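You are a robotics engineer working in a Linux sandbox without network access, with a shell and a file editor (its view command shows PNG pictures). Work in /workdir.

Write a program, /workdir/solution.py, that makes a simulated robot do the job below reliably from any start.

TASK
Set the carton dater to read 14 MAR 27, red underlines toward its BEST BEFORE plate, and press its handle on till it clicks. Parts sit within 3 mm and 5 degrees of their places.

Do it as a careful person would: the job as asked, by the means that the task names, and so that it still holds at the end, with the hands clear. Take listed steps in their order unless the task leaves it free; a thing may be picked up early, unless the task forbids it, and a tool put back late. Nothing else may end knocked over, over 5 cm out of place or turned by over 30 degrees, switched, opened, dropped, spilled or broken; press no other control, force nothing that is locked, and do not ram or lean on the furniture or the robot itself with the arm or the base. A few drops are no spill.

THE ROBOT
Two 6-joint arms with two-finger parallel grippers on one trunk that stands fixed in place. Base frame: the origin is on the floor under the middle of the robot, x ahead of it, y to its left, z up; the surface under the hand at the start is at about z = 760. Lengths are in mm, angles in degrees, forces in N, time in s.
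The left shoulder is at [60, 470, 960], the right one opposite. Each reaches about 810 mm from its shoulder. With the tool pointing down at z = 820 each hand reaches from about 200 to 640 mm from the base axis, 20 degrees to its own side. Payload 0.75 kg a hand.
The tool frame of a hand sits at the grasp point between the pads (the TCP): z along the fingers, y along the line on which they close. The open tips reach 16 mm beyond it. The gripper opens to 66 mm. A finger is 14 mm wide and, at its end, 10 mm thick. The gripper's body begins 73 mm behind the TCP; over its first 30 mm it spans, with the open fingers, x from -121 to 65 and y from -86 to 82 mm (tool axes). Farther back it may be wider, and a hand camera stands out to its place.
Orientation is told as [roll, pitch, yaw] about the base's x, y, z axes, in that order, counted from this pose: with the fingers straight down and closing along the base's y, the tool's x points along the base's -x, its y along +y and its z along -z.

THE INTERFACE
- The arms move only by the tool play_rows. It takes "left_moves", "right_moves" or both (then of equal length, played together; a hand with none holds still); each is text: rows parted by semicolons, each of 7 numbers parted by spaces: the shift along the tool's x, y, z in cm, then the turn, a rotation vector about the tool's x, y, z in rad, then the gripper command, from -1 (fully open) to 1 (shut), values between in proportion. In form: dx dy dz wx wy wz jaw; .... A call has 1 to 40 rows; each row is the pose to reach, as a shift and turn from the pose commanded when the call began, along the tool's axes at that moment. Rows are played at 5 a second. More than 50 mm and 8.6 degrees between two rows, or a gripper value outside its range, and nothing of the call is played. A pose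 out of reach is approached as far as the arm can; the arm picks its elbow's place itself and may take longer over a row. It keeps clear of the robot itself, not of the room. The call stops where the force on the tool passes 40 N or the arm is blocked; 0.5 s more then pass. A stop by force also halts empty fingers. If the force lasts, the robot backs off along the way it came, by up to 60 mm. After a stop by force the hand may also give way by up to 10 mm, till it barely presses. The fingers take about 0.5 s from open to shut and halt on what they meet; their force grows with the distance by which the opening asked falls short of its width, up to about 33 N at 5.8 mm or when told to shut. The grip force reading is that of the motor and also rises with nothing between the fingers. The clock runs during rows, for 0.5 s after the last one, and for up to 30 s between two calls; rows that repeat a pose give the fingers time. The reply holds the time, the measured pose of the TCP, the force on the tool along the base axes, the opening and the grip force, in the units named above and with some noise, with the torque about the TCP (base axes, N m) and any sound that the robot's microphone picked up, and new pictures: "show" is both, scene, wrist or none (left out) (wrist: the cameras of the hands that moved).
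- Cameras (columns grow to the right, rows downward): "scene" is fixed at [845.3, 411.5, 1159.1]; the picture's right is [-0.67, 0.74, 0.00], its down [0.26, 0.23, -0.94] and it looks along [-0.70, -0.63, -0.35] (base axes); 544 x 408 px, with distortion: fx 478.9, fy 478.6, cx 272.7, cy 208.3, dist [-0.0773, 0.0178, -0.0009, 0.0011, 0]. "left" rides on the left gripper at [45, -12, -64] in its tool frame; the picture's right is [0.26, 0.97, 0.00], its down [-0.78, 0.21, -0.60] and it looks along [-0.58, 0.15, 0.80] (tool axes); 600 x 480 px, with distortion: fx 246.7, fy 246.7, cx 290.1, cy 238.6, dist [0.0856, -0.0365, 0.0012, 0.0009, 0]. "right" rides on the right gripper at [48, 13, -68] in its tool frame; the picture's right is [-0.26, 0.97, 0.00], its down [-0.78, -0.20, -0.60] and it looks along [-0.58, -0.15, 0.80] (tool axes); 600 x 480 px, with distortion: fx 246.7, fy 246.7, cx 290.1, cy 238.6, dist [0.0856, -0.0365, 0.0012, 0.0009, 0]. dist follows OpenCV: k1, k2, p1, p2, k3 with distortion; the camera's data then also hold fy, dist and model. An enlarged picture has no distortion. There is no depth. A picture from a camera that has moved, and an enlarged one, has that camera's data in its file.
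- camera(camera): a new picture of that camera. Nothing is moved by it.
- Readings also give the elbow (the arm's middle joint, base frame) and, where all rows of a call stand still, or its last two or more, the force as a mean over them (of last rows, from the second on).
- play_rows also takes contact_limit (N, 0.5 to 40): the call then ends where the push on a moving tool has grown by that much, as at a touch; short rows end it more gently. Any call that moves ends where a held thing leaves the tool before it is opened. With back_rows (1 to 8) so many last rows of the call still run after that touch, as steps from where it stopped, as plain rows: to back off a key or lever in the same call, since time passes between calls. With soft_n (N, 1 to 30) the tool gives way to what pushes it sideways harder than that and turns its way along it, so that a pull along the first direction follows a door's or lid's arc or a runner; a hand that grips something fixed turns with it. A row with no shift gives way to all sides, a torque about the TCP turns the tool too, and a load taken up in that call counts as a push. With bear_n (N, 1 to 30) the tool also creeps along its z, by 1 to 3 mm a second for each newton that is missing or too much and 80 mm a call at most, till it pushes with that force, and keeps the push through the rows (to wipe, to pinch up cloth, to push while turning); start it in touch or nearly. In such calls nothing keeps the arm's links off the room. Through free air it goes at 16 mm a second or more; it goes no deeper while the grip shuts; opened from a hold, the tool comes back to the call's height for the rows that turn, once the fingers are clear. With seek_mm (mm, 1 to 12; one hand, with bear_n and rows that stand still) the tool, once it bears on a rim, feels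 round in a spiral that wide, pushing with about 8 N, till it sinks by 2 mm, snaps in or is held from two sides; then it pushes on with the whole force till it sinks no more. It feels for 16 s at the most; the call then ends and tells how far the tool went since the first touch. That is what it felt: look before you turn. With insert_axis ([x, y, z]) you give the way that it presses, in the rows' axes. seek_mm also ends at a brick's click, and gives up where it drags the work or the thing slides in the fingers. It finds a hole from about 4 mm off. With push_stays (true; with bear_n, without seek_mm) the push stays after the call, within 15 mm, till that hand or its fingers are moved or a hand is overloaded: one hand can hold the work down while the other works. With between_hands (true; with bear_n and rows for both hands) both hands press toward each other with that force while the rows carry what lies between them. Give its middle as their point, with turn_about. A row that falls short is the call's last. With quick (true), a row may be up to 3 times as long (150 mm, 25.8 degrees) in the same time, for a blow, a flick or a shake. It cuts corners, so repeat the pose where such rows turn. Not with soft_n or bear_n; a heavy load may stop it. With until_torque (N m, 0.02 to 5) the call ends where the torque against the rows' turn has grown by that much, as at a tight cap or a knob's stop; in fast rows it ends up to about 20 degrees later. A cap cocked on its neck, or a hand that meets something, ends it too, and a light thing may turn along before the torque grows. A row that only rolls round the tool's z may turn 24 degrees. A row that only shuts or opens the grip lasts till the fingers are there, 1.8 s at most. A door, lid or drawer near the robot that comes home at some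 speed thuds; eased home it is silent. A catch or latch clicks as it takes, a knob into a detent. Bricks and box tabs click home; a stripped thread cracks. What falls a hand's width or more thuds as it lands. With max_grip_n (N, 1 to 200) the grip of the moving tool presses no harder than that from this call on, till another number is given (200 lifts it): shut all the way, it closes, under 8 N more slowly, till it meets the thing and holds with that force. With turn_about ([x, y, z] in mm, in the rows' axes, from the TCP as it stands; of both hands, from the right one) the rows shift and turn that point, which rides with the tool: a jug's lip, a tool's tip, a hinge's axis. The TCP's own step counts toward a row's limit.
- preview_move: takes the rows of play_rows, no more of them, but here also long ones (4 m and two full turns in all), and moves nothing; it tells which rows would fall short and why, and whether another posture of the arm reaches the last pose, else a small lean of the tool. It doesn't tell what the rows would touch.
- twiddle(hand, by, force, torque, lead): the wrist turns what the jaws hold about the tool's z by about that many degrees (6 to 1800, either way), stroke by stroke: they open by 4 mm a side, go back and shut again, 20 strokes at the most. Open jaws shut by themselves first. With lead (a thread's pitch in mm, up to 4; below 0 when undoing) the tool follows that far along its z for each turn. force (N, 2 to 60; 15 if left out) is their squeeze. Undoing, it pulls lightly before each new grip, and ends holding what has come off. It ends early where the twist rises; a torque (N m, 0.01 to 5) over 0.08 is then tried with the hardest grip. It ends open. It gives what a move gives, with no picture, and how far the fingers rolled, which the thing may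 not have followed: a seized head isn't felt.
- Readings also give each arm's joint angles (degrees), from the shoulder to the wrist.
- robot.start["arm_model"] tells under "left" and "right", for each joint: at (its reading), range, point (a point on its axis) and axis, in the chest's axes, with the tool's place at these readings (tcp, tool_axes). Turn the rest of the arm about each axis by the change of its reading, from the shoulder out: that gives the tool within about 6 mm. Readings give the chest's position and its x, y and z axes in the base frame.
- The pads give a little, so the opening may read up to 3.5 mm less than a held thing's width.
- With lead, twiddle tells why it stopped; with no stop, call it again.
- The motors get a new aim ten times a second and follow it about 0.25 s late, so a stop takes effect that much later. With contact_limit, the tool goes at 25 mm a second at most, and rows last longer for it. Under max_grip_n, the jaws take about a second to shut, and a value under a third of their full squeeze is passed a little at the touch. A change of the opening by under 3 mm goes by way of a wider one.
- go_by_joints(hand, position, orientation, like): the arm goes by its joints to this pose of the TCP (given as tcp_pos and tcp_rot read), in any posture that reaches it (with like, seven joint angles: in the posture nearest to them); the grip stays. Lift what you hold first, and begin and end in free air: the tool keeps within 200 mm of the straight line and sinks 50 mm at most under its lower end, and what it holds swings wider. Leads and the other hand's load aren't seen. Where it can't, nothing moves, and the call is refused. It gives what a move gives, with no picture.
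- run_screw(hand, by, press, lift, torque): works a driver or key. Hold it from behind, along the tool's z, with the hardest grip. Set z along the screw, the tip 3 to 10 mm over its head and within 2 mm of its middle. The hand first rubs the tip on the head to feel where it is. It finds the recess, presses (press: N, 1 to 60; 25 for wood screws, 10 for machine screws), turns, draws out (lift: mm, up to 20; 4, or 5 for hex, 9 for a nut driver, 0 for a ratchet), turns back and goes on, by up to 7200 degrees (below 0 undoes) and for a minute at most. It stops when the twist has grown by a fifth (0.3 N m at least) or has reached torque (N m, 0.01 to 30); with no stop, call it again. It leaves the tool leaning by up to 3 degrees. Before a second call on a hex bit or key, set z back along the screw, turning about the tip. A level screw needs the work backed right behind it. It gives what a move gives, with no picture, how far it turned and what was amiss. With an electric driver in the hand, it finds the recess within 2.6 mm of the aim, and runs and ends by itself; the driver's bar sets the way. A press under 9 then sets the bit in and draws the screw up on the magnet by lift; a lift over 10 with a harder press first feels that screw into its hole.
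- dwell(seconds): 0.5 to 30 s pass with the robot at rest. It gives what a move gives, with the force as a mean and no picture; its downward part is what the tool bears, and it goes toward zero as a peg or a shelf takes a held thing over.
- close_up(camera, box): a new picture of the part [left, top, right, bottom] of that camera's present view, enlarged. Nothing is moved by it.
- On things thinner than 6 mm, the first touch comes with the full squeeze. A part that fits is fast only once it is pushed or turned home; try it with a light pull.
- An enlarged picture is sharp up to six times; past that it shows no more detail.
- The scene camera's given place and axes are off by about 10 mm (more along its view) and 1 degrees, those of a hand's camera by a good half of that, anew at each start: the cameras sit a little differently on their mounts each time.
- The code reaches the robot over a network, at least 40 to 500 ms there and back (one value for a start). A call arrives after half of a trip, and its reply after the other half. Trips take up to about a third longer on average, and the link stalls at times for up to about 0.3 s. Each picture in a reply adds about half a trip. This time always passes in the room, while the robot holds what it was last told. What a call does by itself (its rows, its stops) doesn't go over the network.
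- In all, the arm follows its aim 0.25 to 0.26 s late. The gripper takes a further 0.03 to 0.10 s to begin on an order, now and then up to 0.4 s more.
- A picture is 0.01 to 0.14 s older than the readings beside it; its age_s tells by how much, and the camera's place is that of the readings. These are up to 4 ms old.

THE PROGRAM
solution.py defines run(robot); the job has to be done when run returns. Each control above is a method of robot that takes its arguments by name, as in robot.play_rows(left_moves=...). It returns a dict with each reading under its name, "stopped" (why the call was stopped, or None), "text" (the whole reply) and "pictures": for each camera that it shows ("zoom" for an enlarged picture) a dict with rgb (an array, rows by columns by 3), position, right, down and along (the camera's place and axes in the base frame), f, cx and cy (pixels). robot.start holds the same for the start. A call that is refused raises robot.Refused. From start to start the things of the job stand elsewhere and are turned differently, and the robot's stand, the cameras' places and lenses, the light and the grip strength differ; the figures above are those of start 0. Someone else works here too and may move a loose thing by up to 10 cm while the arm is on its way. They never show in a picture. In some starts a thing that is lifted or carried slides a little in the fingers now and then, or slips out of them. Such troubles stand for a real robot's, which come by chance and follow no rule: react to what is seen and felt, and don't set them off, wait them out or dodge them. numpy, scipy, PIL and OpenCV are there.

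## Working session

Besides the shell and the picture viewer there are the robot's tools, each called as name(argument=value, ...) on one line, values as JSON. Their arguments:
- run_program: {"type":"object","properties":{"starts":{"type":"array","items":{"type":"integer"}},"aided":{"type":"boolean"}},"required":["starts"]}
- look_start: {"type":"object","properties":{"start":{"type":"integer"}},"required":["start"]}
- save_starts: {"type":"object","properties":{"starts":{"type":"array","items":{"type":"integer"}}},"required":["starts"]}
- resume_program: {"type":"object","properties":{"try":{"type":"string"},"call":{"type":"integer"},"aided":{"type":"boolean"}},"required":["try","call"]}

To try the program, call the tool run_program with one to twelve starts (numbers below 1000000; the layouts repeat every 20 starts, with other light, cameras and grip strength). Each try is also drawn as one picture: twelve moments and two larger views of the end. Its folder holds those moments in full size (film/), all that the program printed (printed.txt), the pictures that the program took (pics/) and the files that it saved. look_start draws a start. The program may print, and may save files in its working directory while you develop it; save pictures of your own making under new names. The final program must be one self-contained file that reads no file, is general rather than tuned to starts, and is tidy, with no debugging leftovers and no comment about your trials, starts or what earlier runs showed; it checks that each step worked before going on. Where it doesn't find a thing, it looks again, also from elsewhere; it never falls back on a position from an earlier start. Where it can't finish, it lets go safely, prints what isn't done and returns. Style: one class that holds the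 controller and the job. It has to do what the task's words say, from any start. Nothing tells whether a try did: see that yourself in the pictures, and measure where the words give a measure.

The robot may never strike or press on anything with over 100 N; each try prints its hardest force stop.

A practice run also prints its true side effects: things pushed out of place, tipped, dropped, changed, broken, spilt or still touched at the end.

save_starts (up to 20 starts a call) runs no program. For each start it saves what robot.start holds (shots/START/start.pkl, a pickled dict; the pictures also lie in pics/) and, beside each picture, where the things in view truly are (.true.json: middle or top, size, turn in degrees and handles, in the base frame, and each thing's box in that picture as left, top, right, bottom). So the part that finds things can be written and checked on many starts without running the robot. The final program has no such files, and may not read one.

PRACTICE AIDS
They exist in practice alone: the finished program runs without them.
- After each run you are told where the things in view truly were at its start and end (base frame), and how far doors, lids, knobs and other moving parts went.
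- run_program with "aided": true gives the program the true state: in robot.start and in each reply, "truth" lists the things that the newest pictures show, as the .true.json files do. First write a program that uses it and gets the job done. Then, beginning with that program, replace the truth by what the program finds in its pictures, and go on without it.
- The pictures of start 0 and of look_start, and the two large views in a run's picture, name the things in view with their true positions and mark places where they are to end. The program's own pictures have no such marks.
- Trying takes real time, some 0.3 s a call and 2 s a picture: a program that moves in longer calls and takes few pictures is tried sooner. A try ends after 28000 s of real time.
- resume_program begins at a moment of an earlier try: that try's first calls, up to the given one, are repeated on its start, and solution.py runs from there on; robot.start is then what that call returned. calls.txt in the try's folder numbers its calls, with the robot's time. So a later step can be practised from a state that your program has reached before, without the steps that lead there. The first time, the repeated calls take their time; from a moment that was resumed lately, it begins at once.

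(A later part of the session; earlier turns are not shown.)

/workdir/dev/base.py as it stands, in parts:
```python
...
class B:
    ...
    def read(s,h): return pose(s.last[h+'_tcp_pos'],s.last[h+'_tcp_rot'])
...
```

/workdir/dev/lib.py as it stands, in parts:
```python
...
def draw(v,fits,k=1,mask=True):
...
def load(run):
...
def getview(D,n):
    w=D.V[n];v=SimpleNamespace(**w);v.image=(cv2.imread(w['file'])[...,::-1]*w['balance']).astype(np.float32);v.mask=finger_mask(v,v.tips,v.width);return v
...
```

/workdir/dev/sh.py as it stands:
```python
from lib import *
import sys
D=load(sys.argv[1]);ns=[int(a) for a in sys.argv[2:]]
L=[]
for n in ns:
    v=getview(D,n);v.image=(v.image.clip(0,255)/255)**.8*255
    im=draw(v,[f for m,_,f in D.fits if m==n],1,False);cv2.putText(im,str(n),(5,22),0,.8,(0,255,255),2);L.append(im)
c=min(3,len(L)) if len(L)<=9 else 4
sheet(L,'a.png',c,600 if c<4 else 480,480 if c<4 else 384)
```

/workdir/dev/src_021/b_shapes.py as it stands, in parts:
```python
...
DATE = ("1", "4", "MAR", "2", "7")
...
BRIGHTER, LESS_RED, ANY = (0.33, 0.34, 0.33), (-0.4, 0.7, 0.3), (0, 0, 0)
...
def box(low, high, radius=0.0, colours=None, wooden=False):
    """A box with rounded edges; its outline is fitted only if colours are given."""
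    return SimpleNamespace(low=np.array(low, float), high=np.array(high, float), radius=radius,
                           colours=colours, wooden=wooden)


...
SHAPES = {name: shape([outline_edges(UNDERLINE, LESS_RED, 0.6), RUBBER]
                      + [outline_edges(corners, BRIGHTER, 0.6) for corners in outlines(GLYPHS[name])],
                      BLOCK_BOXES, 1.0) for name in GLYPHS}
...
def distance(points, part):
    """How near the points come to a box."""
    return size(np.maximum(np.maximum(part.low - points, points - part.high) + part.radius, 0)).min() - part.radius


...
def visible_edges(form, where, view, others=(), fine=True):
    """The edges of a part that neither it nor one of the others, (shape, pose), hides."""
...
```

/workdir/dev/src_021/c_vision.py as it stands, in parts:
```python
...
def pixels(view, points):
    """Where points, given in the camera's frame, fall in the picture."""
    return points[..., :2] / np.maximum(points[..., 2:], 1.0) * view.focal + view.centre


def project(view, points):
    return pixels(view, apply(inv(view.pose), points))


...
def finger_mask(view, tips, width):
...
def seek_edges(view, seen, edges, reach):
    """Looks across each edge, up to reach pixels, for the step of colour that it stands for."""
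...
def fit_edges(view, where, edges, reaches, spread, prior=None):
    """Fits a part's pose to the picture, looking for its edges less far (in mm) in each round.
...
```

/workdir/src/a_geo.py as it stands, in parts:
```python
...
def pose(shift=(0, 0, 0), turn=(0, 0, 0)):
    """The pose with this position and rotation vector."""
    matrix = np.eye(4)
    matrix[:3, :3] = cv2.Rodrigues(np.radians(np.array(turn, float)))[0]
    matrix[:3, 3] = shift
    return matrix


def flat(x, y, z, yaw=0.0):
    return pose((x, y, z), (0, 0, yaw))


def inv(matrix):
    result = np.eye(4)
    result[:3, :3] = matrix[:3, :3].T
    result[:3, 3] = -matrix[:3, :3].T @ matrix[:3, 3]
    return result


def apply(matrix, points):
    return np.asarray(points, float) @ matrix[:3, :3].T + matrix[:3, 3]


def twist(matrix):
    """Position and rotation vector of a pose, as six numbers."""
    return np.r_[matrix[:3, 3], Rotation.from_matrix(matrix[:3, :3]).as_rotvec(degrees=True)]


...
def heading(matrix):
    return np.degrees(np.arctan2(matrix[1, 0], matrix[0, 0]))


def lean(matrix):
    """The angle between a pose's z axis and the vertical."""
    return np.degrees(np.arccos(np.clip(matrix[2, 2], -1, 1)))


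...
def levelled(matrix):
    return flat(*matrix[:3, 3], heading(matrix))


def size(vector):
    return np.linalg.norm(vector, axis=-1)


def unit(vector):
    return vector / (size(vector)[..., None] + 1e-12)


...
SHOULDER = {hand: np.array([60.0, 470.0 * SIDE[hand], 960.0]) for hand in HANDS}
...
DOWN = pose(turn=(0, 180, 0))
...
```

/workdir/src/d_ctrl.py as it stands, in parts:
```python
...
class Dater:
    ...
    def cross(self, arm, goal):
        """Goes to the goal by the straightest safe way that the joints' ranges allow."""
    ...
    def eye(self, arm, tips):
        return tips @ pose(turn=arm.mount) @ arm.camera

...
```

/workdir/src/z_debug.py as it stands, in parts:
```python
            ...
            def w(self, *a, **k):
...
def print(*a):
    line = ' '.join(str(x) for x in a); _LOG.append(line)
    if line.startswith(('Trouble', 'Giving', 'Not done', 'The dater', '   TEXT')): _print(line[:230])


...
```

```bash
cd /workdir/dev; awk '/^614\.[0-9] >> seat/{f=1} /^747/{f=0} f' ../runs/023_start70/log.txt | grep -E "   nd |Trouble|   -> " | uniq | sed -E "s/spin [-0-9.]+//; s/\('F', //" | cut -c1-100 | awk '/\]\)$/||/Trouble|->/' | head -60;  awk '/^718\.[0-9] >> insert/{f=1} /^747/{f=0} f' ../runs/023_start70/log.txt | grep -E "track|seat" | cut -c1-140; python sh.py 023_start70 77 78 57 53
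```

```text
   nd 618.7 l d [ -2.46   3.17 -15.3 ] err [0.62 0.24 6.1 ]  [-2.9, 3.6, -0.8])
   nd 620.2 l d [ 0.24  0.27 -5.06] err [ 0.79 -1.97  5.47]  [0.0, 1.9, 1.5])
   nd 621.7 l d [-1.73  1.9  -6.87] err [ 1.39 -1.47  6.84]  [0.2, -1.1, 1.7])
   nd 623.1 l d [-1.41  1.82 -8.48] err [ 1.43 -1.84  8.49]  [-2.4, 2.8, 1.1])
   -> 16.862369283189196
Trouble: part 4 caught on the rim
   nd 639.3 l d [ -2.37   3.03 -14.67] err [ 1.04 -1.35  6.06]  [-0.1, 0.9, 2.4])
   nd 640.7 l d [-1.26  1.38 -5.14] err [ 1.23 -1.36  5.13]  [-0.9, 0.8, 2.0])
   nd 642.2 l d [-1.53  1.74 -6.84] err [ 1.45 -1.58  6.83]  [0.6, 0.6, 2.0])
   nd 643.7 l d [-1.41  1.8  -8.41] err [ 1.6  -1.97  8.33]  [-0.6, 1.6, 2.6])
   -> 16.425094778931225
Trouble: part 4 caught on the rim
   nd 657.3 l d [ -2.07   2.66 -12.77] err [ 0.85 -1.31  6.31]  [-1.7, 3.5, 1.1])
   nd 658.8 l d [-1.19  1.33 -5.14] err [ 1.09 -1.33  5.04]  [0.0, -0.5, 4.4])
   nd 660.3 l d [-1.11  1.42 -6.68] err [ 0.78 -0.98  6.74]  [-2.4, 3.5, 1.3])
   nd 661.8 l d [-1.44  1.85 -8.64] err [ 1.95 -2.68  8.58]  [-0.6, 2.2, 3.0])
   -> 16.662070618426355
Trouble: part 4 caught on the rim
   nd 676.6 l d [ -2.3    2.95 -14.21] err [ 1.16 -1.14  6.53]  [0.7, -1.2, 2.2])
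   nd 678.0 l d [-0.83  1.06 -5.02] err [ 1.04 -1.51  4.96]  [1.1, -1.0, 0.9])
   nd 679.5 l d [-1.24  2.25 -6.86] err [ 1.32 -1.6   6.92]  [-1.6, 2.9, -0.3])
   nd 681.0 l d [-1.41  1.8  -8.42] err [ 2.26 -2.52  8.31]  [0.2, -1.1, 2.6])
   -> 16.808898564747892
Trouble: part 4 caught on the rim
   nd 695.3 l d [ -1.89   2.44 -11.63] err [-0.07 -0.85  6.36]  [-2.5, 0.7, 0.8])
   nd 696.8 l d [ 0.37  1.18 -5.11] err [ 0.66 -1.61  5.25]  [1.3, -1.3, 2.2])
   nd 698.2 l d [-1.11  1.42 -6.69] err [ 1.07 -1.24  6.7 ]  [-1.0, 0.8, 2.9])
   nd 699.8 l d [-1.41  1.81 -8.47] err [ 1.01 -0.23  7.95]  [-2.2, 3.1, -0.1])
   -> 16.48243693194604
Trouble: part 4 caught on the rim
   nd 711.1 l d [ -2.39   3.06 -14.83] err [ 0.62 -1.57  6.25]  [0.2, -0.2, 2.8])
   nd 712.7 l d [-1.26  1.38 -5.14] err [ 0.42 -0.42  5.03]  [-0.9, 2.0, 2.1])
   nd 714.1 l d [-0.42  0.95 -6.78] err [-0.13 -0.98  6.99]  [-1.9, 1.4, 0.2])
   nd 715.8 l d [-0.51  1.15 -8.51] err [ 1.45 -2.22  8.34]  [1.5, -0.9, 2.6])
   -> 16.69200048810501
Trouble: part 4 caught on the rim
   nd 730.5 l d [ -2.15   2.74 -13.16] err [ 1.18 -1.21  5.07]  [0.1, 1.7, 2.7])
   nd 732.0 l d [-1.84  1.06 -5.12] err [0.34 0.15 2.47]  [-1.0, 2.0, -0.5])
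   nd 733.5 l d [-0.29 -0.07 -5.06] err [ 0.45 -0.05  0.96]  [-2.1, 2.4, -0.9])
   nd 735.1 l d [-0.51  0.04 -5.07] err [ 1.64 -0.45  3.05]  [-0.3, -0.4, -0.6])
   nd 736.6 l d [-1.89  0.49 -5.18] err [ 1.03 -0.5   3.97]  [-1.5, 2.5, -0.5])
   nd 738.1 l d [-0.35  0.76 -5.12] err [ 0.32 -0.6   1.5 ]  [1.5, -3.3, -0.5])
   nd 739.5 l d [-0.76  0.34 -5.11] err [ 0.89 -0.46  3.26]  [3.3, -2.8, 2.9])
   nd 741.0 l d [-0.23  0.6  -4.23] err [ 0.54 -0.73  4.19]  [1.9, -1.4, 3.2])
   nd 742.5 l d [-1.43  0.57 -4.34] err [0.71 0.11 4.5 ]  [-1.1, 1.0, -0.8])
   nd 744.0 l d [-0.3  -0.19 -4.41] err [ 1.16 -0.86  4.17]  [0.6, -0.7, 2.3])
   -> 0.08157099294476211
  pic 99 track 4 score 0.93 n 255 moved [-0.03 -0.    0.08  0.02 -0.03  0.01] at [419.93 -67.87 835.3 ] -77.4 lean 0.1
  pic 100 track frame score 0.95 n 479 moved [ 0.04  0.09  0.14  0.11 -0.05 -0.01] at [420.92 -89.34 777.63] -77.2 lean 0.1
  pic 101 track frame score 0.96 n 426 moved [ 0.13 -0.02 -0.13  0.13 -0.03 -0.01] at [420.94 -89.47 777.5 ] -77.2 lean 0.1
  pic 102 track 4 score 0.89 n 245 moved [ 0.03 -0.   -0.02 -0.02 -0.    0.  ] at [422.3  -68.16 817.04] -77.1 lean 0.2
723.2 >> seat ['left', array([421.92, -65.49, 792.  ,   0.  ,   0.  , -77.23]), '.']
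```

View /workdir/dev/a.png

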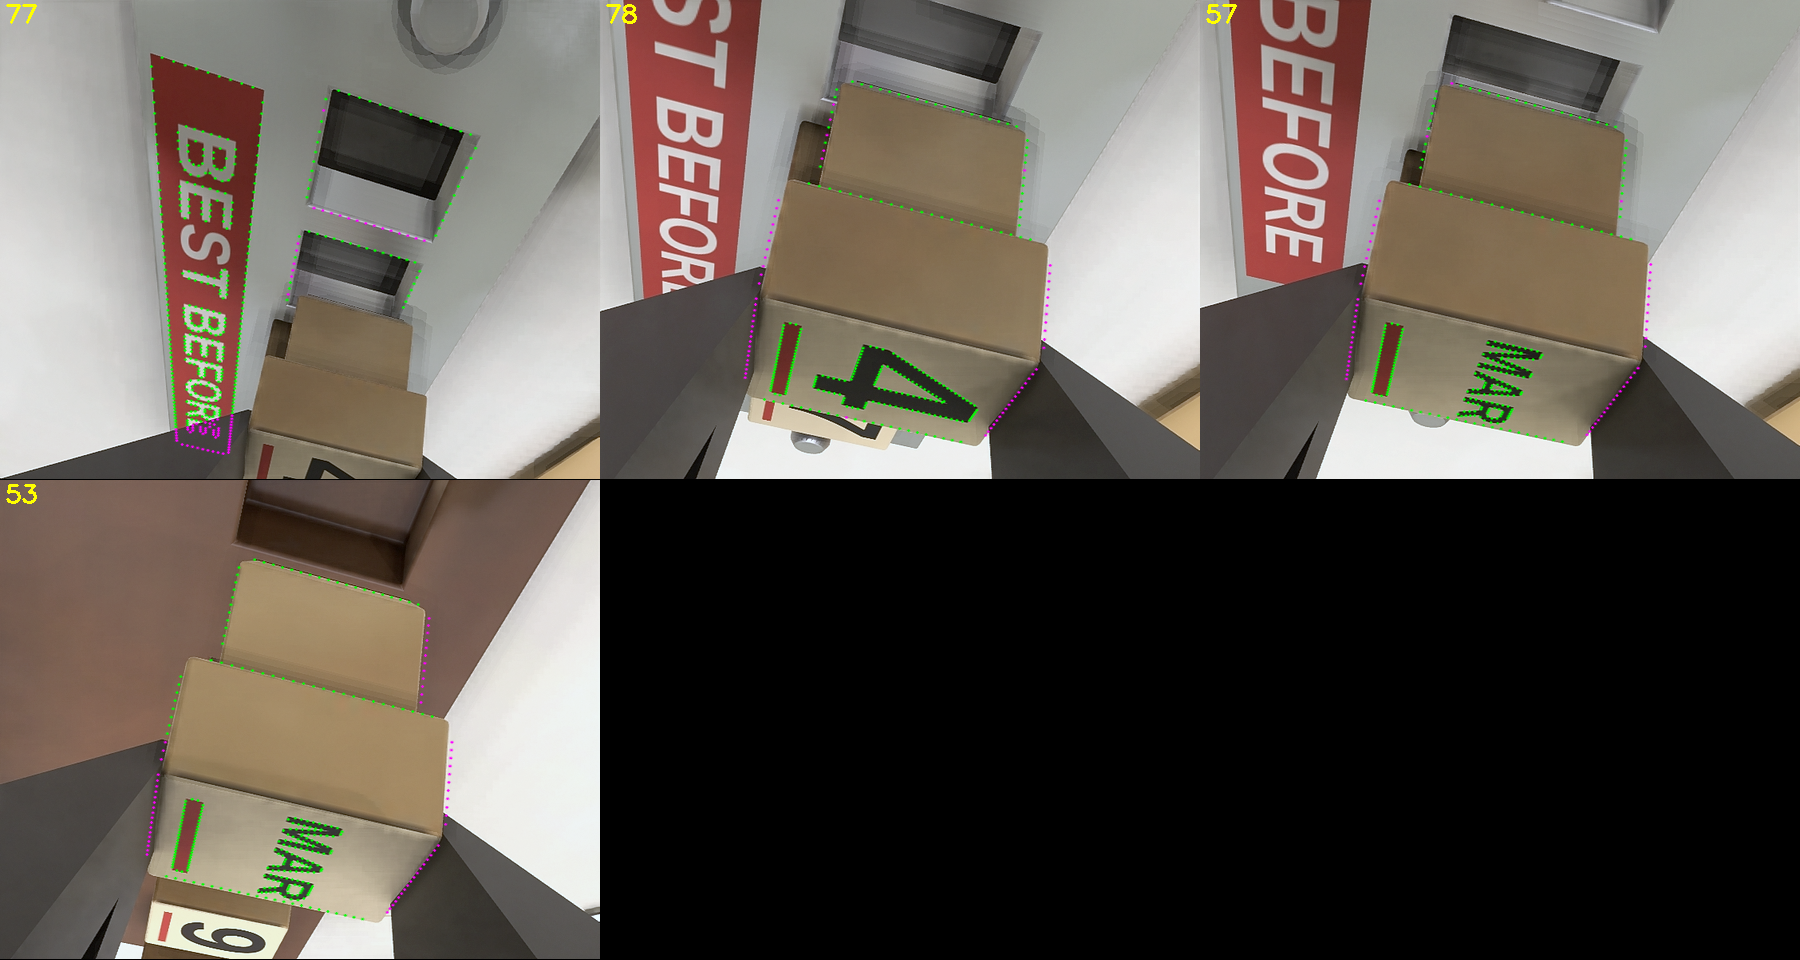

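```bash
cd /workdir/dev; cat > t54.py <<'E'
from lib import *
import re,sys
rows=[]
for d in sorted(sum((glob.glob(f'/workdir/runs/{r}_*') for r in sys.argv[1:]),[])):
    if not os.path.exists(d+'/dbg.pkl'): continue
    D=pickle.load(open(d+'/dbg.pkl','rb'));V={w['n']:w for w in D['views']};F={}
    for n,name,f in D['fits']: F[n,name]=f
    txt=open(d+'/log.txt').read()
    parts=re.split(r'\n(?=[\d.]+ >> (?:insert|take|put_down|search))',txt);c=0
    for p in parts:
        if '>> insert' not in p.split('\n')[0]: c=0;continue
        if 'caught on the rim' in p: c+=1;continue
        T=re.findall(r'pic (\d+) track (\S+)',p)
        if len(T)<6 or 'error' not in p: continue
        name=T[0][1];nh=int(T[3][0]);nb=int(T[4][0]);nf=int(T[5][0]);w=V[nh];w2=V[nb]
        held=F[nh,name].pose;fr0=F[int(T[2][0]),'frame'].pose;fr1=F[nf,'frame'].pose;b1=F[nb,name].pose;b0=w2['things'][name]
        away=unit((held-w['pose'])[:3,3]*(1,1,0));ax=held[:3,0]*np.sign(held[:3,0]@away);ay=np.cross((0,0,1),ax)
        out=unit((held[:3,3]-SHOULDER[w['hand']])*(1,1,0))
        ray=unit((held-w['pose'])[:3,3]);tilt=twist(inv(DOWN)@inv(flat(0,0,0,heading(w['tips']@DOWN)))@w['tips'])[4]
        h=[float(x) for x in re.findall(r'-> ([-\d.]+)',p)][-1]
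        db=(b1-b0)[:3,3];df=(fr1-fr0)[:3,3]
        rows.append((d[-7:],name,w['hand'][0],c,-tilt,np.degrees(np.arccos(-ray[2])),db@ax,db@ay,db[2],df@ax,df@ay,df@out,h,ax@out,w['camera'][2,3]))
B=[r for r in rows if r[1]!='handle']
for lo,hi in((-25,-7),(-7,7),(7,22),(22,40)):
    A=np.array([r[3:] for r in B if lo<r[4]<=hi])
    if len(A): print(lo,hi,len(A),'caught',(A[:,0]>0).sum(),'\n  mean',A.mean(0),'\n  sd  ',A.std(0))
A=np.array([r[3:] for r in rows if r[1]=='handle']);print('handle',len(A),'caught',(A[:,0]>0).sum(),'\n  mean',A.mean(0),'\n  sd  ',A.std(0))
print('       c tilt view  dbx dby dbz dfx dfy dfout h ax.out camz')
for r in rows:
    if r[3] or r[4]>22: print(r[:3],np.array(r[3:]))
E
python t54.py 022 023
```

```text
-25 -7 4 caught 1 
  mean [  0.25 -15.71  14.49   0.5    0.16  -0.37   1.02   0.34  -0.75   0.    -0.88 -84.47] 
  sd   [0.43 0.99 2.3  0.23 0.74 0.4  0.46 0.43 0.29 0.24 0.05 2.81]
-7 7 56 caught 1 
  mean [  0.02  -0.13  31.55  -0.36   0.26  -0.01  -0.63   0.1   -0.83  -0.34   0.62 -85.33] 
  sd   [0.13 0.69 2.01 0.54 0.81 0.71 0.88 0.69 0.85 0.5  0.57 5.62]
7 22 28 caught 0 
  mean [  0.    14.44  45.73  -0.05   0.15  -0.32   0.11   0.05  -0.28   0.12   0.65 -87.14] 
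  sd   [0.   0.79 1.77 0.32 0.52 0.61 0.69 0.44 0.74 0.53 0.62 4.88]
22 40 7 caught 4 
  mean [  1.71  29.45  60.09   0.4    0.25  -0.24   0.32   0.37   0.34   0.31   0.85 -86.15] 
  sd   [2.05 0.85 2.31 0.54 0.73 0.49 0.52 0.16 0.6  0.25 0.14 5.38]
handle 9 caught 0 
  mean [  0.     3.36  40.75   0.    -0.02   0.25   0.04  -0.09   0.04   0.28   0.03 -87.02] 
  sd   [ 0.   11.62 11.5   1.29  0.97  1.14  1.25  0.96  1.53  0.62  0.65  6.15]
       c tilt view  dbx dby dbz dfx dfy dfout h ax.out camz
('start49', 'MAR', 'r') [  2.    30.91  62.36   1.18   0.12  -0.6   -0.21   0.32  -0.39   0.55   0.63 -90.93]
('start51', '1', 'r') [  1.     0.33  28.88  -0.83   0.74   0.76  -1.96   0.21  -1.92  -0.35   0.99 -89.77]
('start55', '7', 'l') [  0.    29.59  60.87  -0.44  -0.26   0.56  -0.44   0.27  -0.52   0.02   0.81 -87.31]
('start63', '7', 'l') [  1.   -16.45  12.01   0.59  -0.48  -0.04   0.65   0.06  -0.61  -0.18  -0.89 -85.4 ]
('start63', 'handle', 'r') [  0.    30.28  67.59  -2.26   1.62   1.16  -2.38   1.52  -2.69   0.4    0.64 -93.45]
('start67', '1', 'l') [  0.    28.32  60.8    0.4    0.85  -1.01   0.69   0.43   0.78   0.75   0.68 -81.  ]
('start70', 'MAR', 'l') [  3.    29.58  61.57   0.77  -0.59   0.03   1.11   0.49   1.21   0.09   0.94 -79.79]
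('start70', '4', 'l') [  6.    30.12  61.88   0.87  -0.63   0.11   0.4    0.08   0.4    0.08   0.93 -79.79]
('start74', '2', 'l') [  0.    28.41  55.9    0.09   1.12  -0.2    0.72   0.63   0.84   0.31   0.98 -92.11]
('start74', 'MAR', 'l') [  1.    29.26  57.24  -0.08   1.18  -0.61  -0.02   0.37   0.06   0.35   0.98 -92.11]
```

```bash
cd /workdir/dev; cat > t55.py <<'E'
from lib import *
D=load('023_start70');L=[]
for n,name in((73,'4'),(78,'4')):
    v=getview(D,n);f=[f for m,k,f in D.fits if m==n][0];ray=unit((f.pose-v.pose)[:3,3]);print(n,'range',size((f.pose-v.pose)[:3,3]))
    for r in(-2,0,2,4):
        g=SimpleNamespace(pose=pose(ray*r)@f.pose)
        for reaches in((2,1.2),(.7,.4,.4)): g=fit_edges(v,g.pose,visible_edges(SHAPES[name],g.pose,v),reaches,(8,)*6)
        print(r,g.count,round(g.score,2),twist(inv(f.pose)@g.pose),'foot',apply(inv(f.pose)@g.pose,(0,0,-31)))
    im=draw(v,[f],2,False);c=(project(v,apply(f.pose,(0,0,-14)))*2).astype(int);x0,y0=np.clip(c-(400,400),0,(400,160));L.append(im[y0:y0+800,x0:x0+800])
cv2.imwrite('a.png',np.hstack(L))
E
python t55.py
```

```text
73 range 97.2492802128407
-2 281 0.89 [-0.06 -0.    0.04  0.33  0.32  0.1 ] foot [ -0.23   0.18 -30.96]
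0 282 0.9 [-0.02  0.    0.    0.33  0.12  0.11] foot [ -0.08   0.18 -31.  ]
2 282 0.9 [-0.04  0.    0.02  0.33  0.19  0.1 ] foot [ -0.14   0.18 -30.98]
4 282 0.9 [-0.01  0.   -0.01  0.33  0.09  0.1 ] foot [ -0.06   0.18 -31.01]
78 range 88.69301348411149
-2 246 0.89 [ 0.01  0.01 -0.02  0.6   0.13  0.26] foot [ -0.06   0.34 -31.02]
0 244 0.88 [ 0.01  0.01 -0.02  0.61  0.14  0.27] foot [ -0.07   0.35 -31.01]
2 248 0.9 [ 0.02  0.01 -0.02  0.59  0.13  0.25] foot [ -0.05   0.33 -31.02]
4 248 0.9 [ 0.02  0.01 -0.03  0.65  0.14  0.28] foot [ -0.05   0.36 -31.02]
```

View /workdir/dev/a.png

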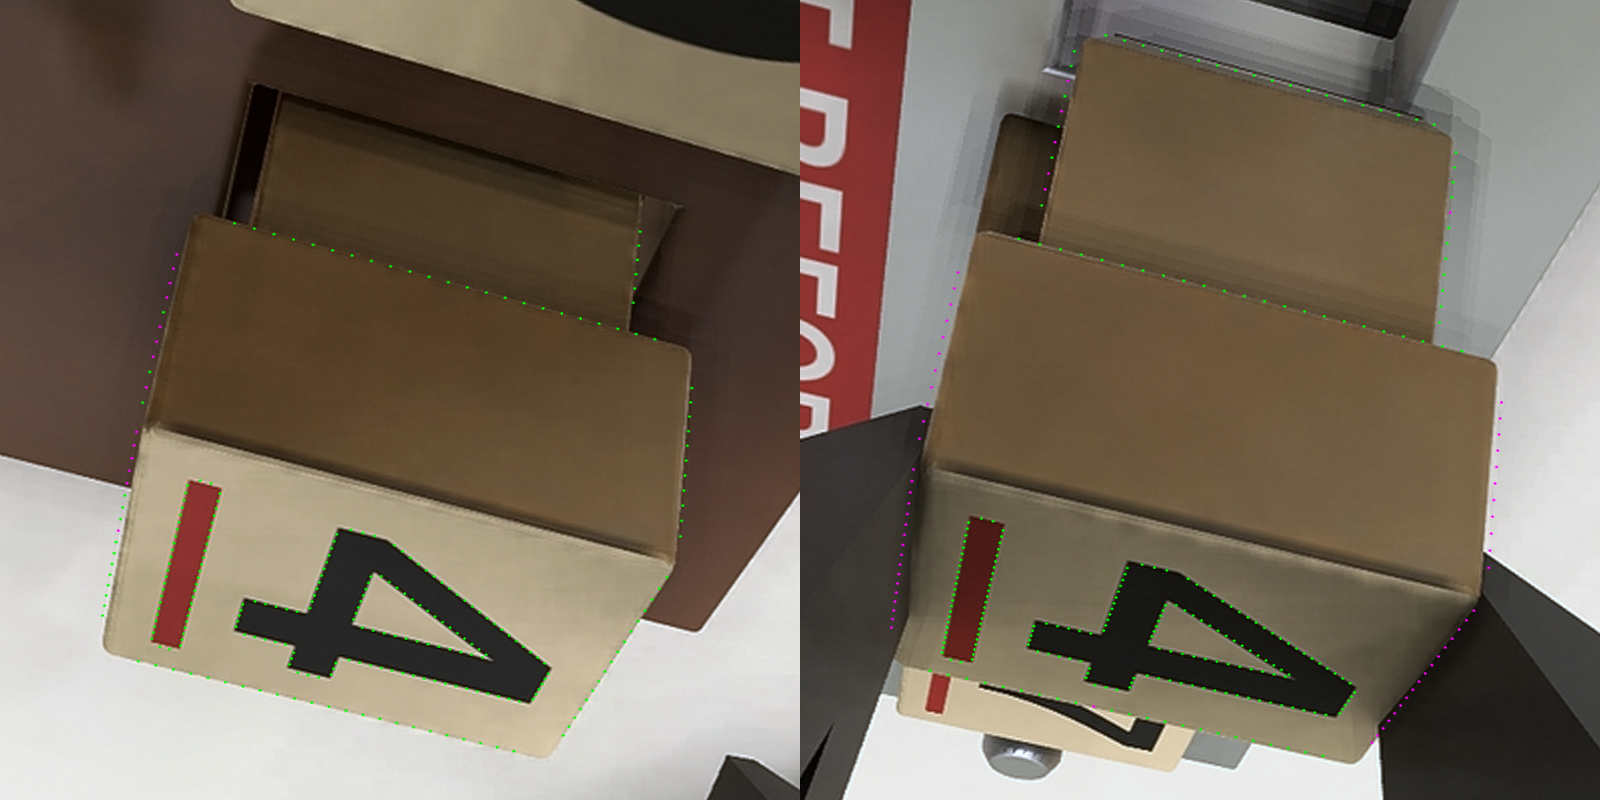

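```bash
cd /workdir/dev; cat > t56.py <<'E'
from lib import *
import sys
# collect close views of blocks
S=[]
for d in sorted(glob.glob('/workdir/runs/02[23]_*')):
    if not os.path.exists(d+'/dbg.pkl'): continue
    D=load(os.path.basename(d))
    for n,name,f in D.fits:
        w=D.V[n]
        if name in DATE and f.score>.85 and size((f.pose-w['pose'])[:3,3])<125 and w['focal']>600 and lean(f.pose)<5:
            ray=unit((f.pose-w['pose'])[:3,3]);S.append((w,name,f.pose,np.degrees(np.arccos(-ray[2])),w['holds']==name,d[-7:]))
print(len(S),np.histogram([s[3] for s in S],[0,20,38,52,70])[0])
rng=np.random.default_rng(0);K=[]
for lo,hi in((0,20),(20,38),(38,52),(52,70)):
    for held in(0,1):
        T=[s for s in S if lo<s[3]<=hi and s[4]==held];K+=[T[i] for i in rng.permutation(len(T))[:30]]
pickle.dump(K,open('blocks.pkl','wb'));print(len(K))
E
python t56.py; cat > t57.py <<'E'
from lib import *
K=pickle.load(open('blocks.pkl','rb'))
def view(w):
    v=SimpleNamespace(**w);v.image=(cv2.imread(w['file'])[...,::-1]*w['balance']).astype(np.float32);v.mask=finger_mask(v,v.tips,v.width);return v
NAMES='hx hy hz hr sx sy sz sr top gz gx gy ux uy0 uy1 grow rx ry rz'.split()
P0=np.array([10.1,13.12,13.8,1.4,8.05,10.05,28.6,.4,0,0,1,1,7.22,10.31,8.75,0,6.5,8.5,31.])
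def form(name,p):
    hx,hy,hz,hr,sx,sy,sz,sr,top,gz,gx,gy,ux,uy0,uy1,grow,rx,ry,rz=p
    B=[box((-hx,-hy,-hz),(hx,hy,top),hr,ANY,True),box((-sx,-sy,-sz),(sx,sy,-10),sr,ANY,True),box((-6.8,-8.8,-31),(6.8,8.8,-sz))]
    return B
def params_edges(name,p,e,kind,eye):
    # rebuild given edges (from P0) under parameters p
    hx,hy,hz,hr,sx,sy,sz,sr,top,gz,gx,gy,ux,uy0,uy1,grow,rx,ry,rz=p;q=e[:,:3].copy();out=e[:,6:9]
    g=kind==0;q[g]=q[g]*(gx,gy,0)+(0,0,gz)+grow*out[g]
    u=kind==1;q[u,0]*=ux/7.22;q[u,1]=-uy0+(q[u,1]+10.31)/1.56*(uy0-uy1);q[u,2]=gz
    r=kind==2;q[r]*=(rx/6.5,ry/8.5,rz/31)
    for k,(lo0,hi0,r0),(lo,hi,rr) in((3,((-10.1,-13.12,-13.8),(10.1,13.12,0),1.4),((-hx,-hy,-hz),(hx,hy,top),hr)),(4,((-8.05,-10.05,-28.6),(8.05,10.05,-10),.4),((-sx,-sy,-sz),(sx,sy,-10),sr))):
        m=kind==k;c=q[m]-r0*out[m];a,b=np.add(lo0,r0),np.subtract(hi0,r0);t=(c-a)/(b-a);a,b=np.add(lo,rr),np.subtract(hi,rr);q[m]=a+t*(b-a)+rr*out[m]
    return q
O=[]
for w,name,T,ang,held,run in K:
    v=view(w);others=[(SHAPES[k],x) for k,x in w['things'].items() if k!=name]
    e=visible_edges(SHAPES[name],T,v,others);seen=inv(v.pose)@T;sc=v.focal/seen[2,3]
    nm,tg,found,clear=seek_edges(v,seen,e,.6*sc);m=found&clear;e,nm,tg=e[m],nm[m],tg[m]
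    kind=np.where(e[:,9]==.33,0,np.where(e[:,9]<0,np.where(e[:,2]>-1,1,2),np.where((e[:,2]>-14)&((abs(e[:,0])>8.5)|(abs(e[:,1])>10.5)),3,4)))
    O.append(SimpleNamespace(focal=v.focal,centre=v.centre,seen=seen,seen0=seen,e=e,nm=nm,tg=tg,kind=kind,sc=sc,ang=ang,held=held,name=name,run=run))
def res(o,p,seen): return (o.tg-(pixels(o,apply(seen,params_edges(o.name,p,o.e,o.kind,0)))*o.nm).sum(1))/o.sc
def solve(p,free,its=5):
    for it in range(its):
        H=np.zeros((len(p),)*2);g=np.zeros(len(p));tot=0
        for o in O:
            for k in range(2):
                r=res(o,p,o.seen);W=1/(1+(r/.15)**2)**1.5*np.where(o.kind<2,.5,1)
                J=np.array([(r-res(o,p,o.seen@pose(d[:3],d[3:])))/.01 for d in np.eye(6)*.01]).T
                A=J.T@(J*W[:,None])+np.diag([0,0,0,.02,.02,0]);d=np.linalg.solve(A,J.T@(W*r));o.seen=o.seen@pose(d[:3],d[3:])
            r=res(o,p,o.seen);Jp=np.array([(r-res(o,p+d,o.seen))/.01 for d in np.eye(len(p))*.01]).T;B=J.T@(Jp*W[:,None])
            H+=Jp.T@(Jp*W[:,None])-B.T@np.linalg.solve(A,B);g+=Jp.T@(W*r)-B.T@np.linalg.solve(A,J.T@(W*r));tot+=np.log1p((r/.15)**2).sum()
        if free: i=[NAMES.index(n) for n in free];p=p.copy();p[i]+=np.linalg.solve(H[np.ix_(i,i)]+.5*np.eye(len(i)),g[i])
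    print('loss',round(tot),dict(zip(NAMES,p.round(3).tolist())))
    for lo,hi in((0,20),(20,38),(38,52),(52,70)):
        for held in(0,1):
            Q=[o for o in O if lo<o.ang<=hi and o.held==held]
            if Q:
                dr=np.array([size(o.seen[:3,3])-size(o.seen0[:3,3]) for o in Q]);ft=np.array([(apply(inv(o.seen0)@o.seen,(0,0,-31))-(0,0,-31))*(-np.sign(inv(o.seen0)[0,3]),1,1) for o in Q])
                print('  ',lo,held,len(Q),'range change %.2f sd %.2f'%(dr.mean(),dr.std()),'foot',ft.mean(0))
    return p
solve(P0,[],2)
p=solve(P0,[n for n in NAMES if n not in('gy','gz','rz')],6)
E
OMP_NUM_THREADS=1 python t57.py
```

```text
680 [ 34 471 125  50]
189
loss 9816 {'hx': 10.1, 'hy': 13.12, 'hz': 13.8, 'hr': 1.4, 'sx': 8.05, 'sy': 10.05, 'sz': 28.6, 'sr': 0.4, 'top': 0.0, 'gz': 0.0, 'gx': 1.0, 'gy': 1.0, 'ux': 7.22, 'uy0': 10.31, 'uy1': 8.75, 'grow': 0.0, 'rx': 6.5, 'ry': 8.5, 'rz': 31.0}
   0 0 21 range change 0.22 sd 0.18 foot [ 0.22  0.29 -0.21]
   0 1 13 range change 0.19 sd 0.11 foot [ 0.01  0.14 -0.19]
   20 0 30 range change 0.09 sd 0.12 foot [ 0.08  0.17 -0.08]
   20 1 30 range change 0.07 sd 0.07 foot [ 0.01  0.04 -0.06]
   38 0 30 range change 0.08 sd 0.11 foot [ 0.04  0.14 -0.06]
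   38 1 30 range change -0.02 sd 0.07 foot [0.01 0.02 0.01]
   52 0 5 range change 0.08 sd 0.10 foot [ 0.17  0.13 -0.06]
   52 1 30 range change -0.09 sd 0.11 foot [-0.04 -0.02  0.05]
loss 4187 {'hx': 9.698, 'hy': 12.906, 'hz': 13.935, 'hr': 0.732, 'sx': 7.566, 'sy': 9.905, 'sz': 29.336, 'sr': -0.163, 'top': -0.006, 'gz': 0.0, 'gx': 0.978, 'gy': 1.0, 'ux': 7.027, 'uy0': 10.321, 'uy1': 8.754, 'grow': 0.028, 'rx': 6.5, 'ry': 8.5, 'rz': 31.0}
   0 0 21 range change -0.98 sd 0.22 foot [-0.37  0.24  0.93]
   0 1 13 range change -0.46 sd 0.28 foot [-0.41  0.18  0.45]
   20 0 30 range change -0.95 sd 0.33 foot [-0.32 -0.05  0.85]
   20 1 30 range change -0.67 sd 0.16 foot [-0.28  0.04  0.57]
   38 0 30 range change -0.37 sd 0.25 foot [-0.13  0.02  0.27]
   38 1 30 range change -0.10 sd 0.20 foot [0.22 0.13 0.05]
   52 0 5 range change -0.16 sd 0.11 foot [-0.06  0.06  0.09]
   52 1 30 range change 0.48 sd 0.20 foot [ 0.75  0.15 -0.24]
```

```bash
cd /workdir/dev; python - <<'E'
s=open('t57.py').read()
s=s.replace("ang=ang,held=held","lev=inv(v.pose)@levelled(T),ang=ang,held=held")
s=s.replace("A=J.T@(J*W[:,None])+np.diag([0,0,0,.02,.02,0]);d=np.linalg.solve(A,J.T@(W*r))","Pr=np.array([0,0,0,1,1,0])*(.005 if o.held else .3);t=twist(inv(o.lev)@o.seen);A=J.T@(J*W[:,None])+np.diag(Pr);d=np.linalg.solve(A,J.T@(W*r)-Pr*t)")
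s=s.replace("np.linalg.solve(A,J.T@(W*r));tot","np.linalg.solve(A,J.T@(W*r)-Pr*twist(inv(o.lev)@o.seen));tot")
s=s.replace("'foot',ft.mean(0))","'foot',ft.mean(0),'pitch to level %.2f'%np.mean([twist(inv(o.lev)@o.seen)[4]*np.sign(inv(o.seen0)[0,3]) for o in Q]))")
s=s[:s.index('solve(P0,[],2)')]+'''
p=solve(P0,[n for n in NAMES if n not in('gy','gz','rz')],5)
p=P0.copy();p[[0,1,4,5]]=10,13,8,10
p=solve(p,[n for n in NAMES if n not in('hx','hy','sx','sy','gz','rz')],5)
'''
open('t57.py','w').write(s)
E
OMP_NUM_THREADS=1 python t57.py; python - <<'E'
import json,glob
for f in sorted(glob.glob('/workdir/runs/023_start70/pics/*zoom.json'))[70:72]: print(json.load(open(f)))
E
grep -E "close_up" ../runs/023_start70/calls.txt | sed -n 71p
```

```text
loss 4254 {'hx': 9.697, 'hy': 12.907, 'hz': 13.933, 'hr': 0.73, 'sx': 7.591, 'sy': 9.907, 'sz': 29.306, 'sr': -0.121, 'top': 0.004, 'gz': 0.0, 'gx': 0.978, 'gy': 1.0, 'ux': 7.032, 'uy0': 10.325, 'uy1': 8.758, 'grow': 0.028, 'rx': 6.5, 'ry': 8.5, 'rz': 31.0}
   0 0 21 range change -0.96 sd 0.22 foot [-0.36  0.13  0.92] pitch to level -0.06
   0 1 13 range change -0.45 sd 0.28 foot [-0.38  0.18  0.43] pitch to level -0.85
   20 0 30 range change -0.91 sd 0.33 foot [-0.34 -0.08  0.82] pitch to level 0.03
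   20 1 30 range change -0.65 sd 0.16 foot [-0.27  0.04  0.55] pitch to level -0.04
   38 0 30 range change -0.35 sd 0.24 foot [-0.15 -0.01  0.26] pitch to level 0.04
   38 1 30 range change -0.08 sd 0.20 foot [0.21 0.13 0.04] pitch to level 0.66
   52 0 5 range change -0.16 sd 0.11 foot [-0.1   0.04  0.09] pitch to level 0.02
   52 1 30 range change 0.48 sd 0.20 foot [ 0.72  0.14 -0.24] pitch to level 0.59
loss 5405 {'hx': 10.0, 'hy': 13.0, 'hz': 13.961, 'hr': 1.274, 'sx': 8.0, 'sy': 10.0, 'sz': 29.379, 'sr': 0.617, 'top': 0.028, 'gz': 0.0, 'gx': 0.981, 'gy': 1.004, 'ux': 7.051, 'uy0': 10.367, 'uy1': 8.795, 'grow': 0.028, 'rx': 6.5, 'ry': 8.5, 'rz': 31.0}
   0 0 21 range change -0.28 sd 0.18 foot [-0.    0.06  0.27] pitch to level 0.29
   0 1 13 range change 0.09 sd 0.23 foot [-0.03  0.31 -0.09] pitch to level -0.38
   20 0 30 range change -0.38 sd 0.23 foot [-0.04 -0.04  0.34] pitch to level 0.18
   20 1 30 range change -0.17 sd 0.13 foot [0.11 0.03 0.14] pitch to level 0.23
   38 0 30 range change -0.06 sd 0.21 foot [0.07 0.04 0.05] pitch to level 0.10
   38 1 30 range change 0.18 sd 0.19 foot [ 0.46  0.16 -0.14] pitch to level 0.79
   52 0 5 range change 0.00 sd 0.11 foot [0.07 0.08 0.  ] pitch to level 0.09
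   52 1 30 range change 0.58 sd 0.18 foot [ 0.85  0.16 -0.29] pitch to level 0.69
{'position': [396.5, -17.3, 865.4], 'right': [0.9085, 0.4055, -0.1007], 'down': [0.2469, -0.3265, 0.9124], 'along': [0.3371, -0.8538, -0.3967], 'f': 550.3, 'cx': 318.4, 'cy': 514.8, 'age_s': 0.099}
{'position': [398.0, 236.8, 885.5], 'right': [0.7295, 0.6774, -0.0951], 'down': [0.3233, -0.2189, 0.9206], 'along': [0.6028, -0.7023, -0.3787], 'f': 772.6, 'cx': 259.8, 'cy': 681.0, 'age_s': 0.079}
285 582.7 s close_up
```

```bash
cd /workdir/dev; cat > t58.py <<'E'
from lib import *
import sys
what=sys.argv[1];S=[]
for d in sorted(glob.glob('/workdir/runs/02[23]_*')):
    if not os.path.exists(d+'/dbg.pkl'): continue
    D=load(os.path.basename(d))
    for n,name,f in D.fits:
        w=D.V[n]
        if name==what and f.score>.7 and size((f.pose-w['pose'])[:3,3])<190 and lean(f.pose)<5 and f.count>150: S.append((w,f))
rng=np.random.default_rng(0);S=[S[i] for i in rng.permutation(len(S))[:170]]
def view(w):
    v=SimpleNamespace(**w);v.image=(cv2.imread(w['file'])[...,::-1]*w['balance']).astype(np.float32);v.mask=finger_mask(v,v.tips,v.width);return v
if what=='frame':
    NAMES='px0 px1 py0 py1 pz kx ky kdy lsx lsy ldx ldy grow lz'.split();P0=np.array([50,50,28,13.05,.2,8.77,10.8,0,1,1,0,0,0,.2])
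    def kinds(e): return np.where(e[:,2]>5,3,np.where(e[:,9]==.33,1,np.where(e[:,9]<0,0,2)))
    def pe(o,p):
        px0,px1,py0,py1,pz,kx,ky,kdy,lsx,lsy,ldx,ldy,grow,lz=p;q=o.e[:,:3].copy();out=o.e[:,6:9]
        m=o.kind==0;q[m,0]=-px0+(q[m,0]+50)/100*(px0+px1);q[m,1]=-py0+(q[m,1]+28)/14.95*(py0-py1);q[m,2]=pz
        m=o.kind==1;q[m]+=out[m]*(kx-8.77,ky-10.8,0)+(0,kdy,0)
        m=o.kind==2;q[m]=(q[m]-(0,-20.5,0))*(lsx,lsy,0)+(ldx,ldy-20.5,lz)+grow*out[m]
        return q
    FIX=['pz'];foot=lambda o:np.array([0,6,0.])
else:
    BX=SHAPES['handle'].boxes;NAMES='gx gy gz gr p0 p1 py bx by bz0 bz1 fx0 fx1 fy fz0 fz1'.split();P0=np.array([60,9.85,19.2,4.5,44.4,53.7,4.8,78,14,52.1,46.8,58.2,78,18,67.1,52.5])
    def kinds(e): return np.array([np.argmin([abs(distance(x[None,:3],b))+5*(not np.allclose(b.colours,x[9:])) for b in BX]) for x in e])
    def pe(o,p):
        gx,gy,gz,gr,p0,p1,py,bx,by,bz0,bz1,fx0,fx1,fy,fz0,fz1=p;q=o.e[:,:3].copy();out=o.e[:,6:9]
        N=[((-gx,-gy,-gz),(gx,gy,0),gr),((-p1,-py,-47),(-p0,py,-19),.5),((p0,-py,-47),(p1,py,-19),.5),((-bx,-by,-bz0),(bx,by,-bz1),.3),((-fx1,-fy,-fz0),(-fx0,fy,-fz1),.5),((fx0,-fy,-fz0),(fx1,fy,-fz1),.5)]
        for k,(b0,(lo,hi,rr)) in enumerate(zip(BX,N)):
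            m=o.kind==k;c=q[m]-b0.radius*out[m];a,b=b0.low+b0.radius,b0.high-b0.radius;t=(c-a)/(b-a);a,b=np.add(lo,rr),np.subtract(hi,rr);q[m]=a+t*(b-a)+rr*out[m]
        return q
    FIX=['bx'];foot=lambda o:np.array([0,0,-67.])
O=[]
for w,f in S:
    v=view(w);e=f.edges;seen=inv(v.pose)@f.pose;sc=v.focal/seen[2,3]
    nm,tg,found,clear=seek_edges(v,seen,e,max(2,.7*sc));m=found&clear;e,nm,tg=e[m],nm[m],tg[m];ray=unit((f.pose-w['pose'])[:3,3])
    O.append(SimpleNamespace(focal=v.focal,centre=v.centre,seen=seen,seen0=seen,e=e,nm=nm,tg=tg,kind=kinds(e),sc=sc,lev=inv(v.pose)@levelled(f.pose),ang=np.degrees(np.arccos(-v.pose[2,2])),held=w['holds']==what))
def res(o,p,seen): return (o.tg-(pixels(o,apply(seen,pe(o,p)))*o.nm).sum(1))/o.sc
def solve(p,free,its=5):
    for it in range(its):
        H=np.zeros((len(p),)*2);g=np.zeros(len(p));tot=0
        for o in O:
            for k in range(2):
                r=res(o,p,o.seen);W=1/(1+(r/.15)**2)**1.5
                J=np.array([(r-res(o,p,o.seen@pose(d[:3],d[3:])))/.01 for d in np.eye(6)*.01]).T
                Pr=np.array([0,0,0,1,1,0])*(.005 if o.held else .3);A=J.T@(J*W[:,None])+np.diag(Pr+1e-4);d=np.linalg.solve(A,J.T@(W*r)-Pr*twist(inv(o.lev)@o.seen));o.seen=o.seen@pose(d[:3],d[3:])
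            r=res(o,p,o.seen);Jp=np.array([(r-res(o,p+d,o.seen))/.001 for d in np.eye(len(p))*.001]).T;B=J.T@(Jp*W[:,None])
            H+=Jp.T@(Jp*W[:,None])-B.T@np.linalg.solve(A,B);g+=Jp.T@(W*r)-B.T@np.linalg.solve(A,J.T@(W*r)-Pr*twist(inv(o.lev)@o.seen));tot+=np.log1p((r/.15)**2).sum()
        if free: i=[NAMES.index(n) for n in free];p=p.copy();p[i]+=np.linalg.solve(H[np.ix_(i,i)]+.5*np.eye(len(i)),g[i])
    print('loss',round(tot),dict(zip(NAMES,p.round(3).tolist())) if free else '')
    for lo,hi in((0,30),(30,45),(45,60),(60,90)):
        for held in(0,1):
            Q=[o for o in O if lo<o.ang<=hi and o.held==held]
            if Q:
                ft=np.array([(apply(inv(o.seen0)@o.seen,foot(o))-foot(o))*(-np.sign(inv(o.seen0)[0,3]),1,1) for o in Q])
                print('  ',lo,held,len(Q),'foot',ft.mean(0),'sd',ft.std(0),'pitch %.2f'%np.mean([twist(inv(o.lev)@o.seen)[4]*np.sign(inv(o.seen0)[0,3]) for o in Q]))
    return p
solve(P0,[],2);solve(P0,[n for n in NAMES if n not in FIX],7)
E
export OMP_NUM_THREADS=1; python t58.py frame > o1.txt 2>&1 & python t58.py handle > o2.txt 2>&1; wait; cat o1.txt o2.txt
```

```text
loss 11700 
   0 0 10 foot [-0.    0.    0.03] sd [0.   0.   0.03] pitch -0.02
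   30 0 88 foot [ 0.   -0.    0.02] sd [0.01 0.01 0.07] pitch 0.13
   45 0 50 foot [ 0.01 -0.   -0.03] sd [0.02 0.01 0.06] pitch 0.11
   60 0 22 foot [ 0.   -0.   -0.01] sd [0.02 0.01 0.04] pitch 0.12
loss 10708 {'px0': 50.022, 'px1': 49.989, 'py0': 27.98, 'py1': 13.068, 'pz': 0.2, 'kx': 8.755, 'ky': 10.805, 'kdy': -0.005, 'lsx': 1.0, 'lsy': 0.992, 'ldx': 0.009, 'ldy': 0.004, 'grow': 0.026, 'lz': 0.24}
   0 0 10 foot [-0.01  0.01  0.02] sd [0.01 0.01 0.03] pitch -0.05
   30 0 88 foot [-0.01  0.    0.02] sd [0.02 0.01 0.08] pitch 0.08
   45 0 50 foot [-0.03  0.01  0.03] sd [0.05 0.01 0.09] pitch 0.03
   60 0 22 foot [-0.07  0.01  0.04] sd [0.06 0.01 0.09] pitch 0.06
loss 9054 
   0 0 3 foot [-0.   -0.01  0.02] sd [0.   0.01 0.02] pitch -0.12
   0 1 3 foot [ 0.   -0.   -0.01] sd [0.01 0.02 0.02] pitch -0.58
   30 0 42 foot [-0.01 -0.   -0.02] sd [0.03 0.01 0.08] pitch -0.07
   30 1 37 foot [-0. -0. -0.] sd [0.02 0.01 0.02] pitch -0.12
   45 0 22 foot [ 0.02 -0.   -0.  ] sd [0.08 0.02 0.06] pitch -0.19
   45 1 16 foot [ 0. -0. -0.] sd [0.04 0.01 0.03] pitch -0.41
   60 0 2 foot [-0.06  0.01  0.04] sd [0.01 0.   0.02] pitch -0.43
   60 1 3 foot [0.   0.01 0.  ] sd [0.02 0.01 0.02] pitch 0.00
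loss 8134 {'gx': 60.068, 'gy': 9.81, 'gz': 19.384, 'gr': 4.305, 'p0': 44.559, 'p1': 53.847, 'py': 4.975, 'bx': 78.0, 'by': 13.886, 'bz0': 51.665, 'bz1': 46.611, 'fx0': 58.163, 'fx1': 78.005, 'fy': 17.852, 'fz0': 66.671, 'fz1': 52.13}
   0 0 3 foot [ 0.01  0.17 -0.15] sd [0.01 0.01 0.03] pitch -0.18
   0 1 3 foot [ 0.01  0.15 -0.11] sd [0.01 0.02 0.02] pitch -0.69
   30 0 42 foot [-0.06  0.04 -0.03] sd [0.11 0.16 0.26] pitch -0.17
   30 1 37 foot [-0.06  0.1   0.04] sd [0.08 0.08 0.15] pitch -0.23
   45 0 22 foot [-0.03  0.16 -0.09] sd [0.11 0.04 0.15] pitch -0.28
   45 1 16 foot [ 0.07  0.16 -0.05] sd [0.13 0.03 0.15] pitch -0.47
   60 0 2 foot [ 0.13 -0.19 -0.18] sd [0.07 0.01 0.02] pitch -0.52
   60 1 3 foot [ 0.3  -0.17 -0.16] sd [0.02 0.07 0.07] pitch -0.02
```

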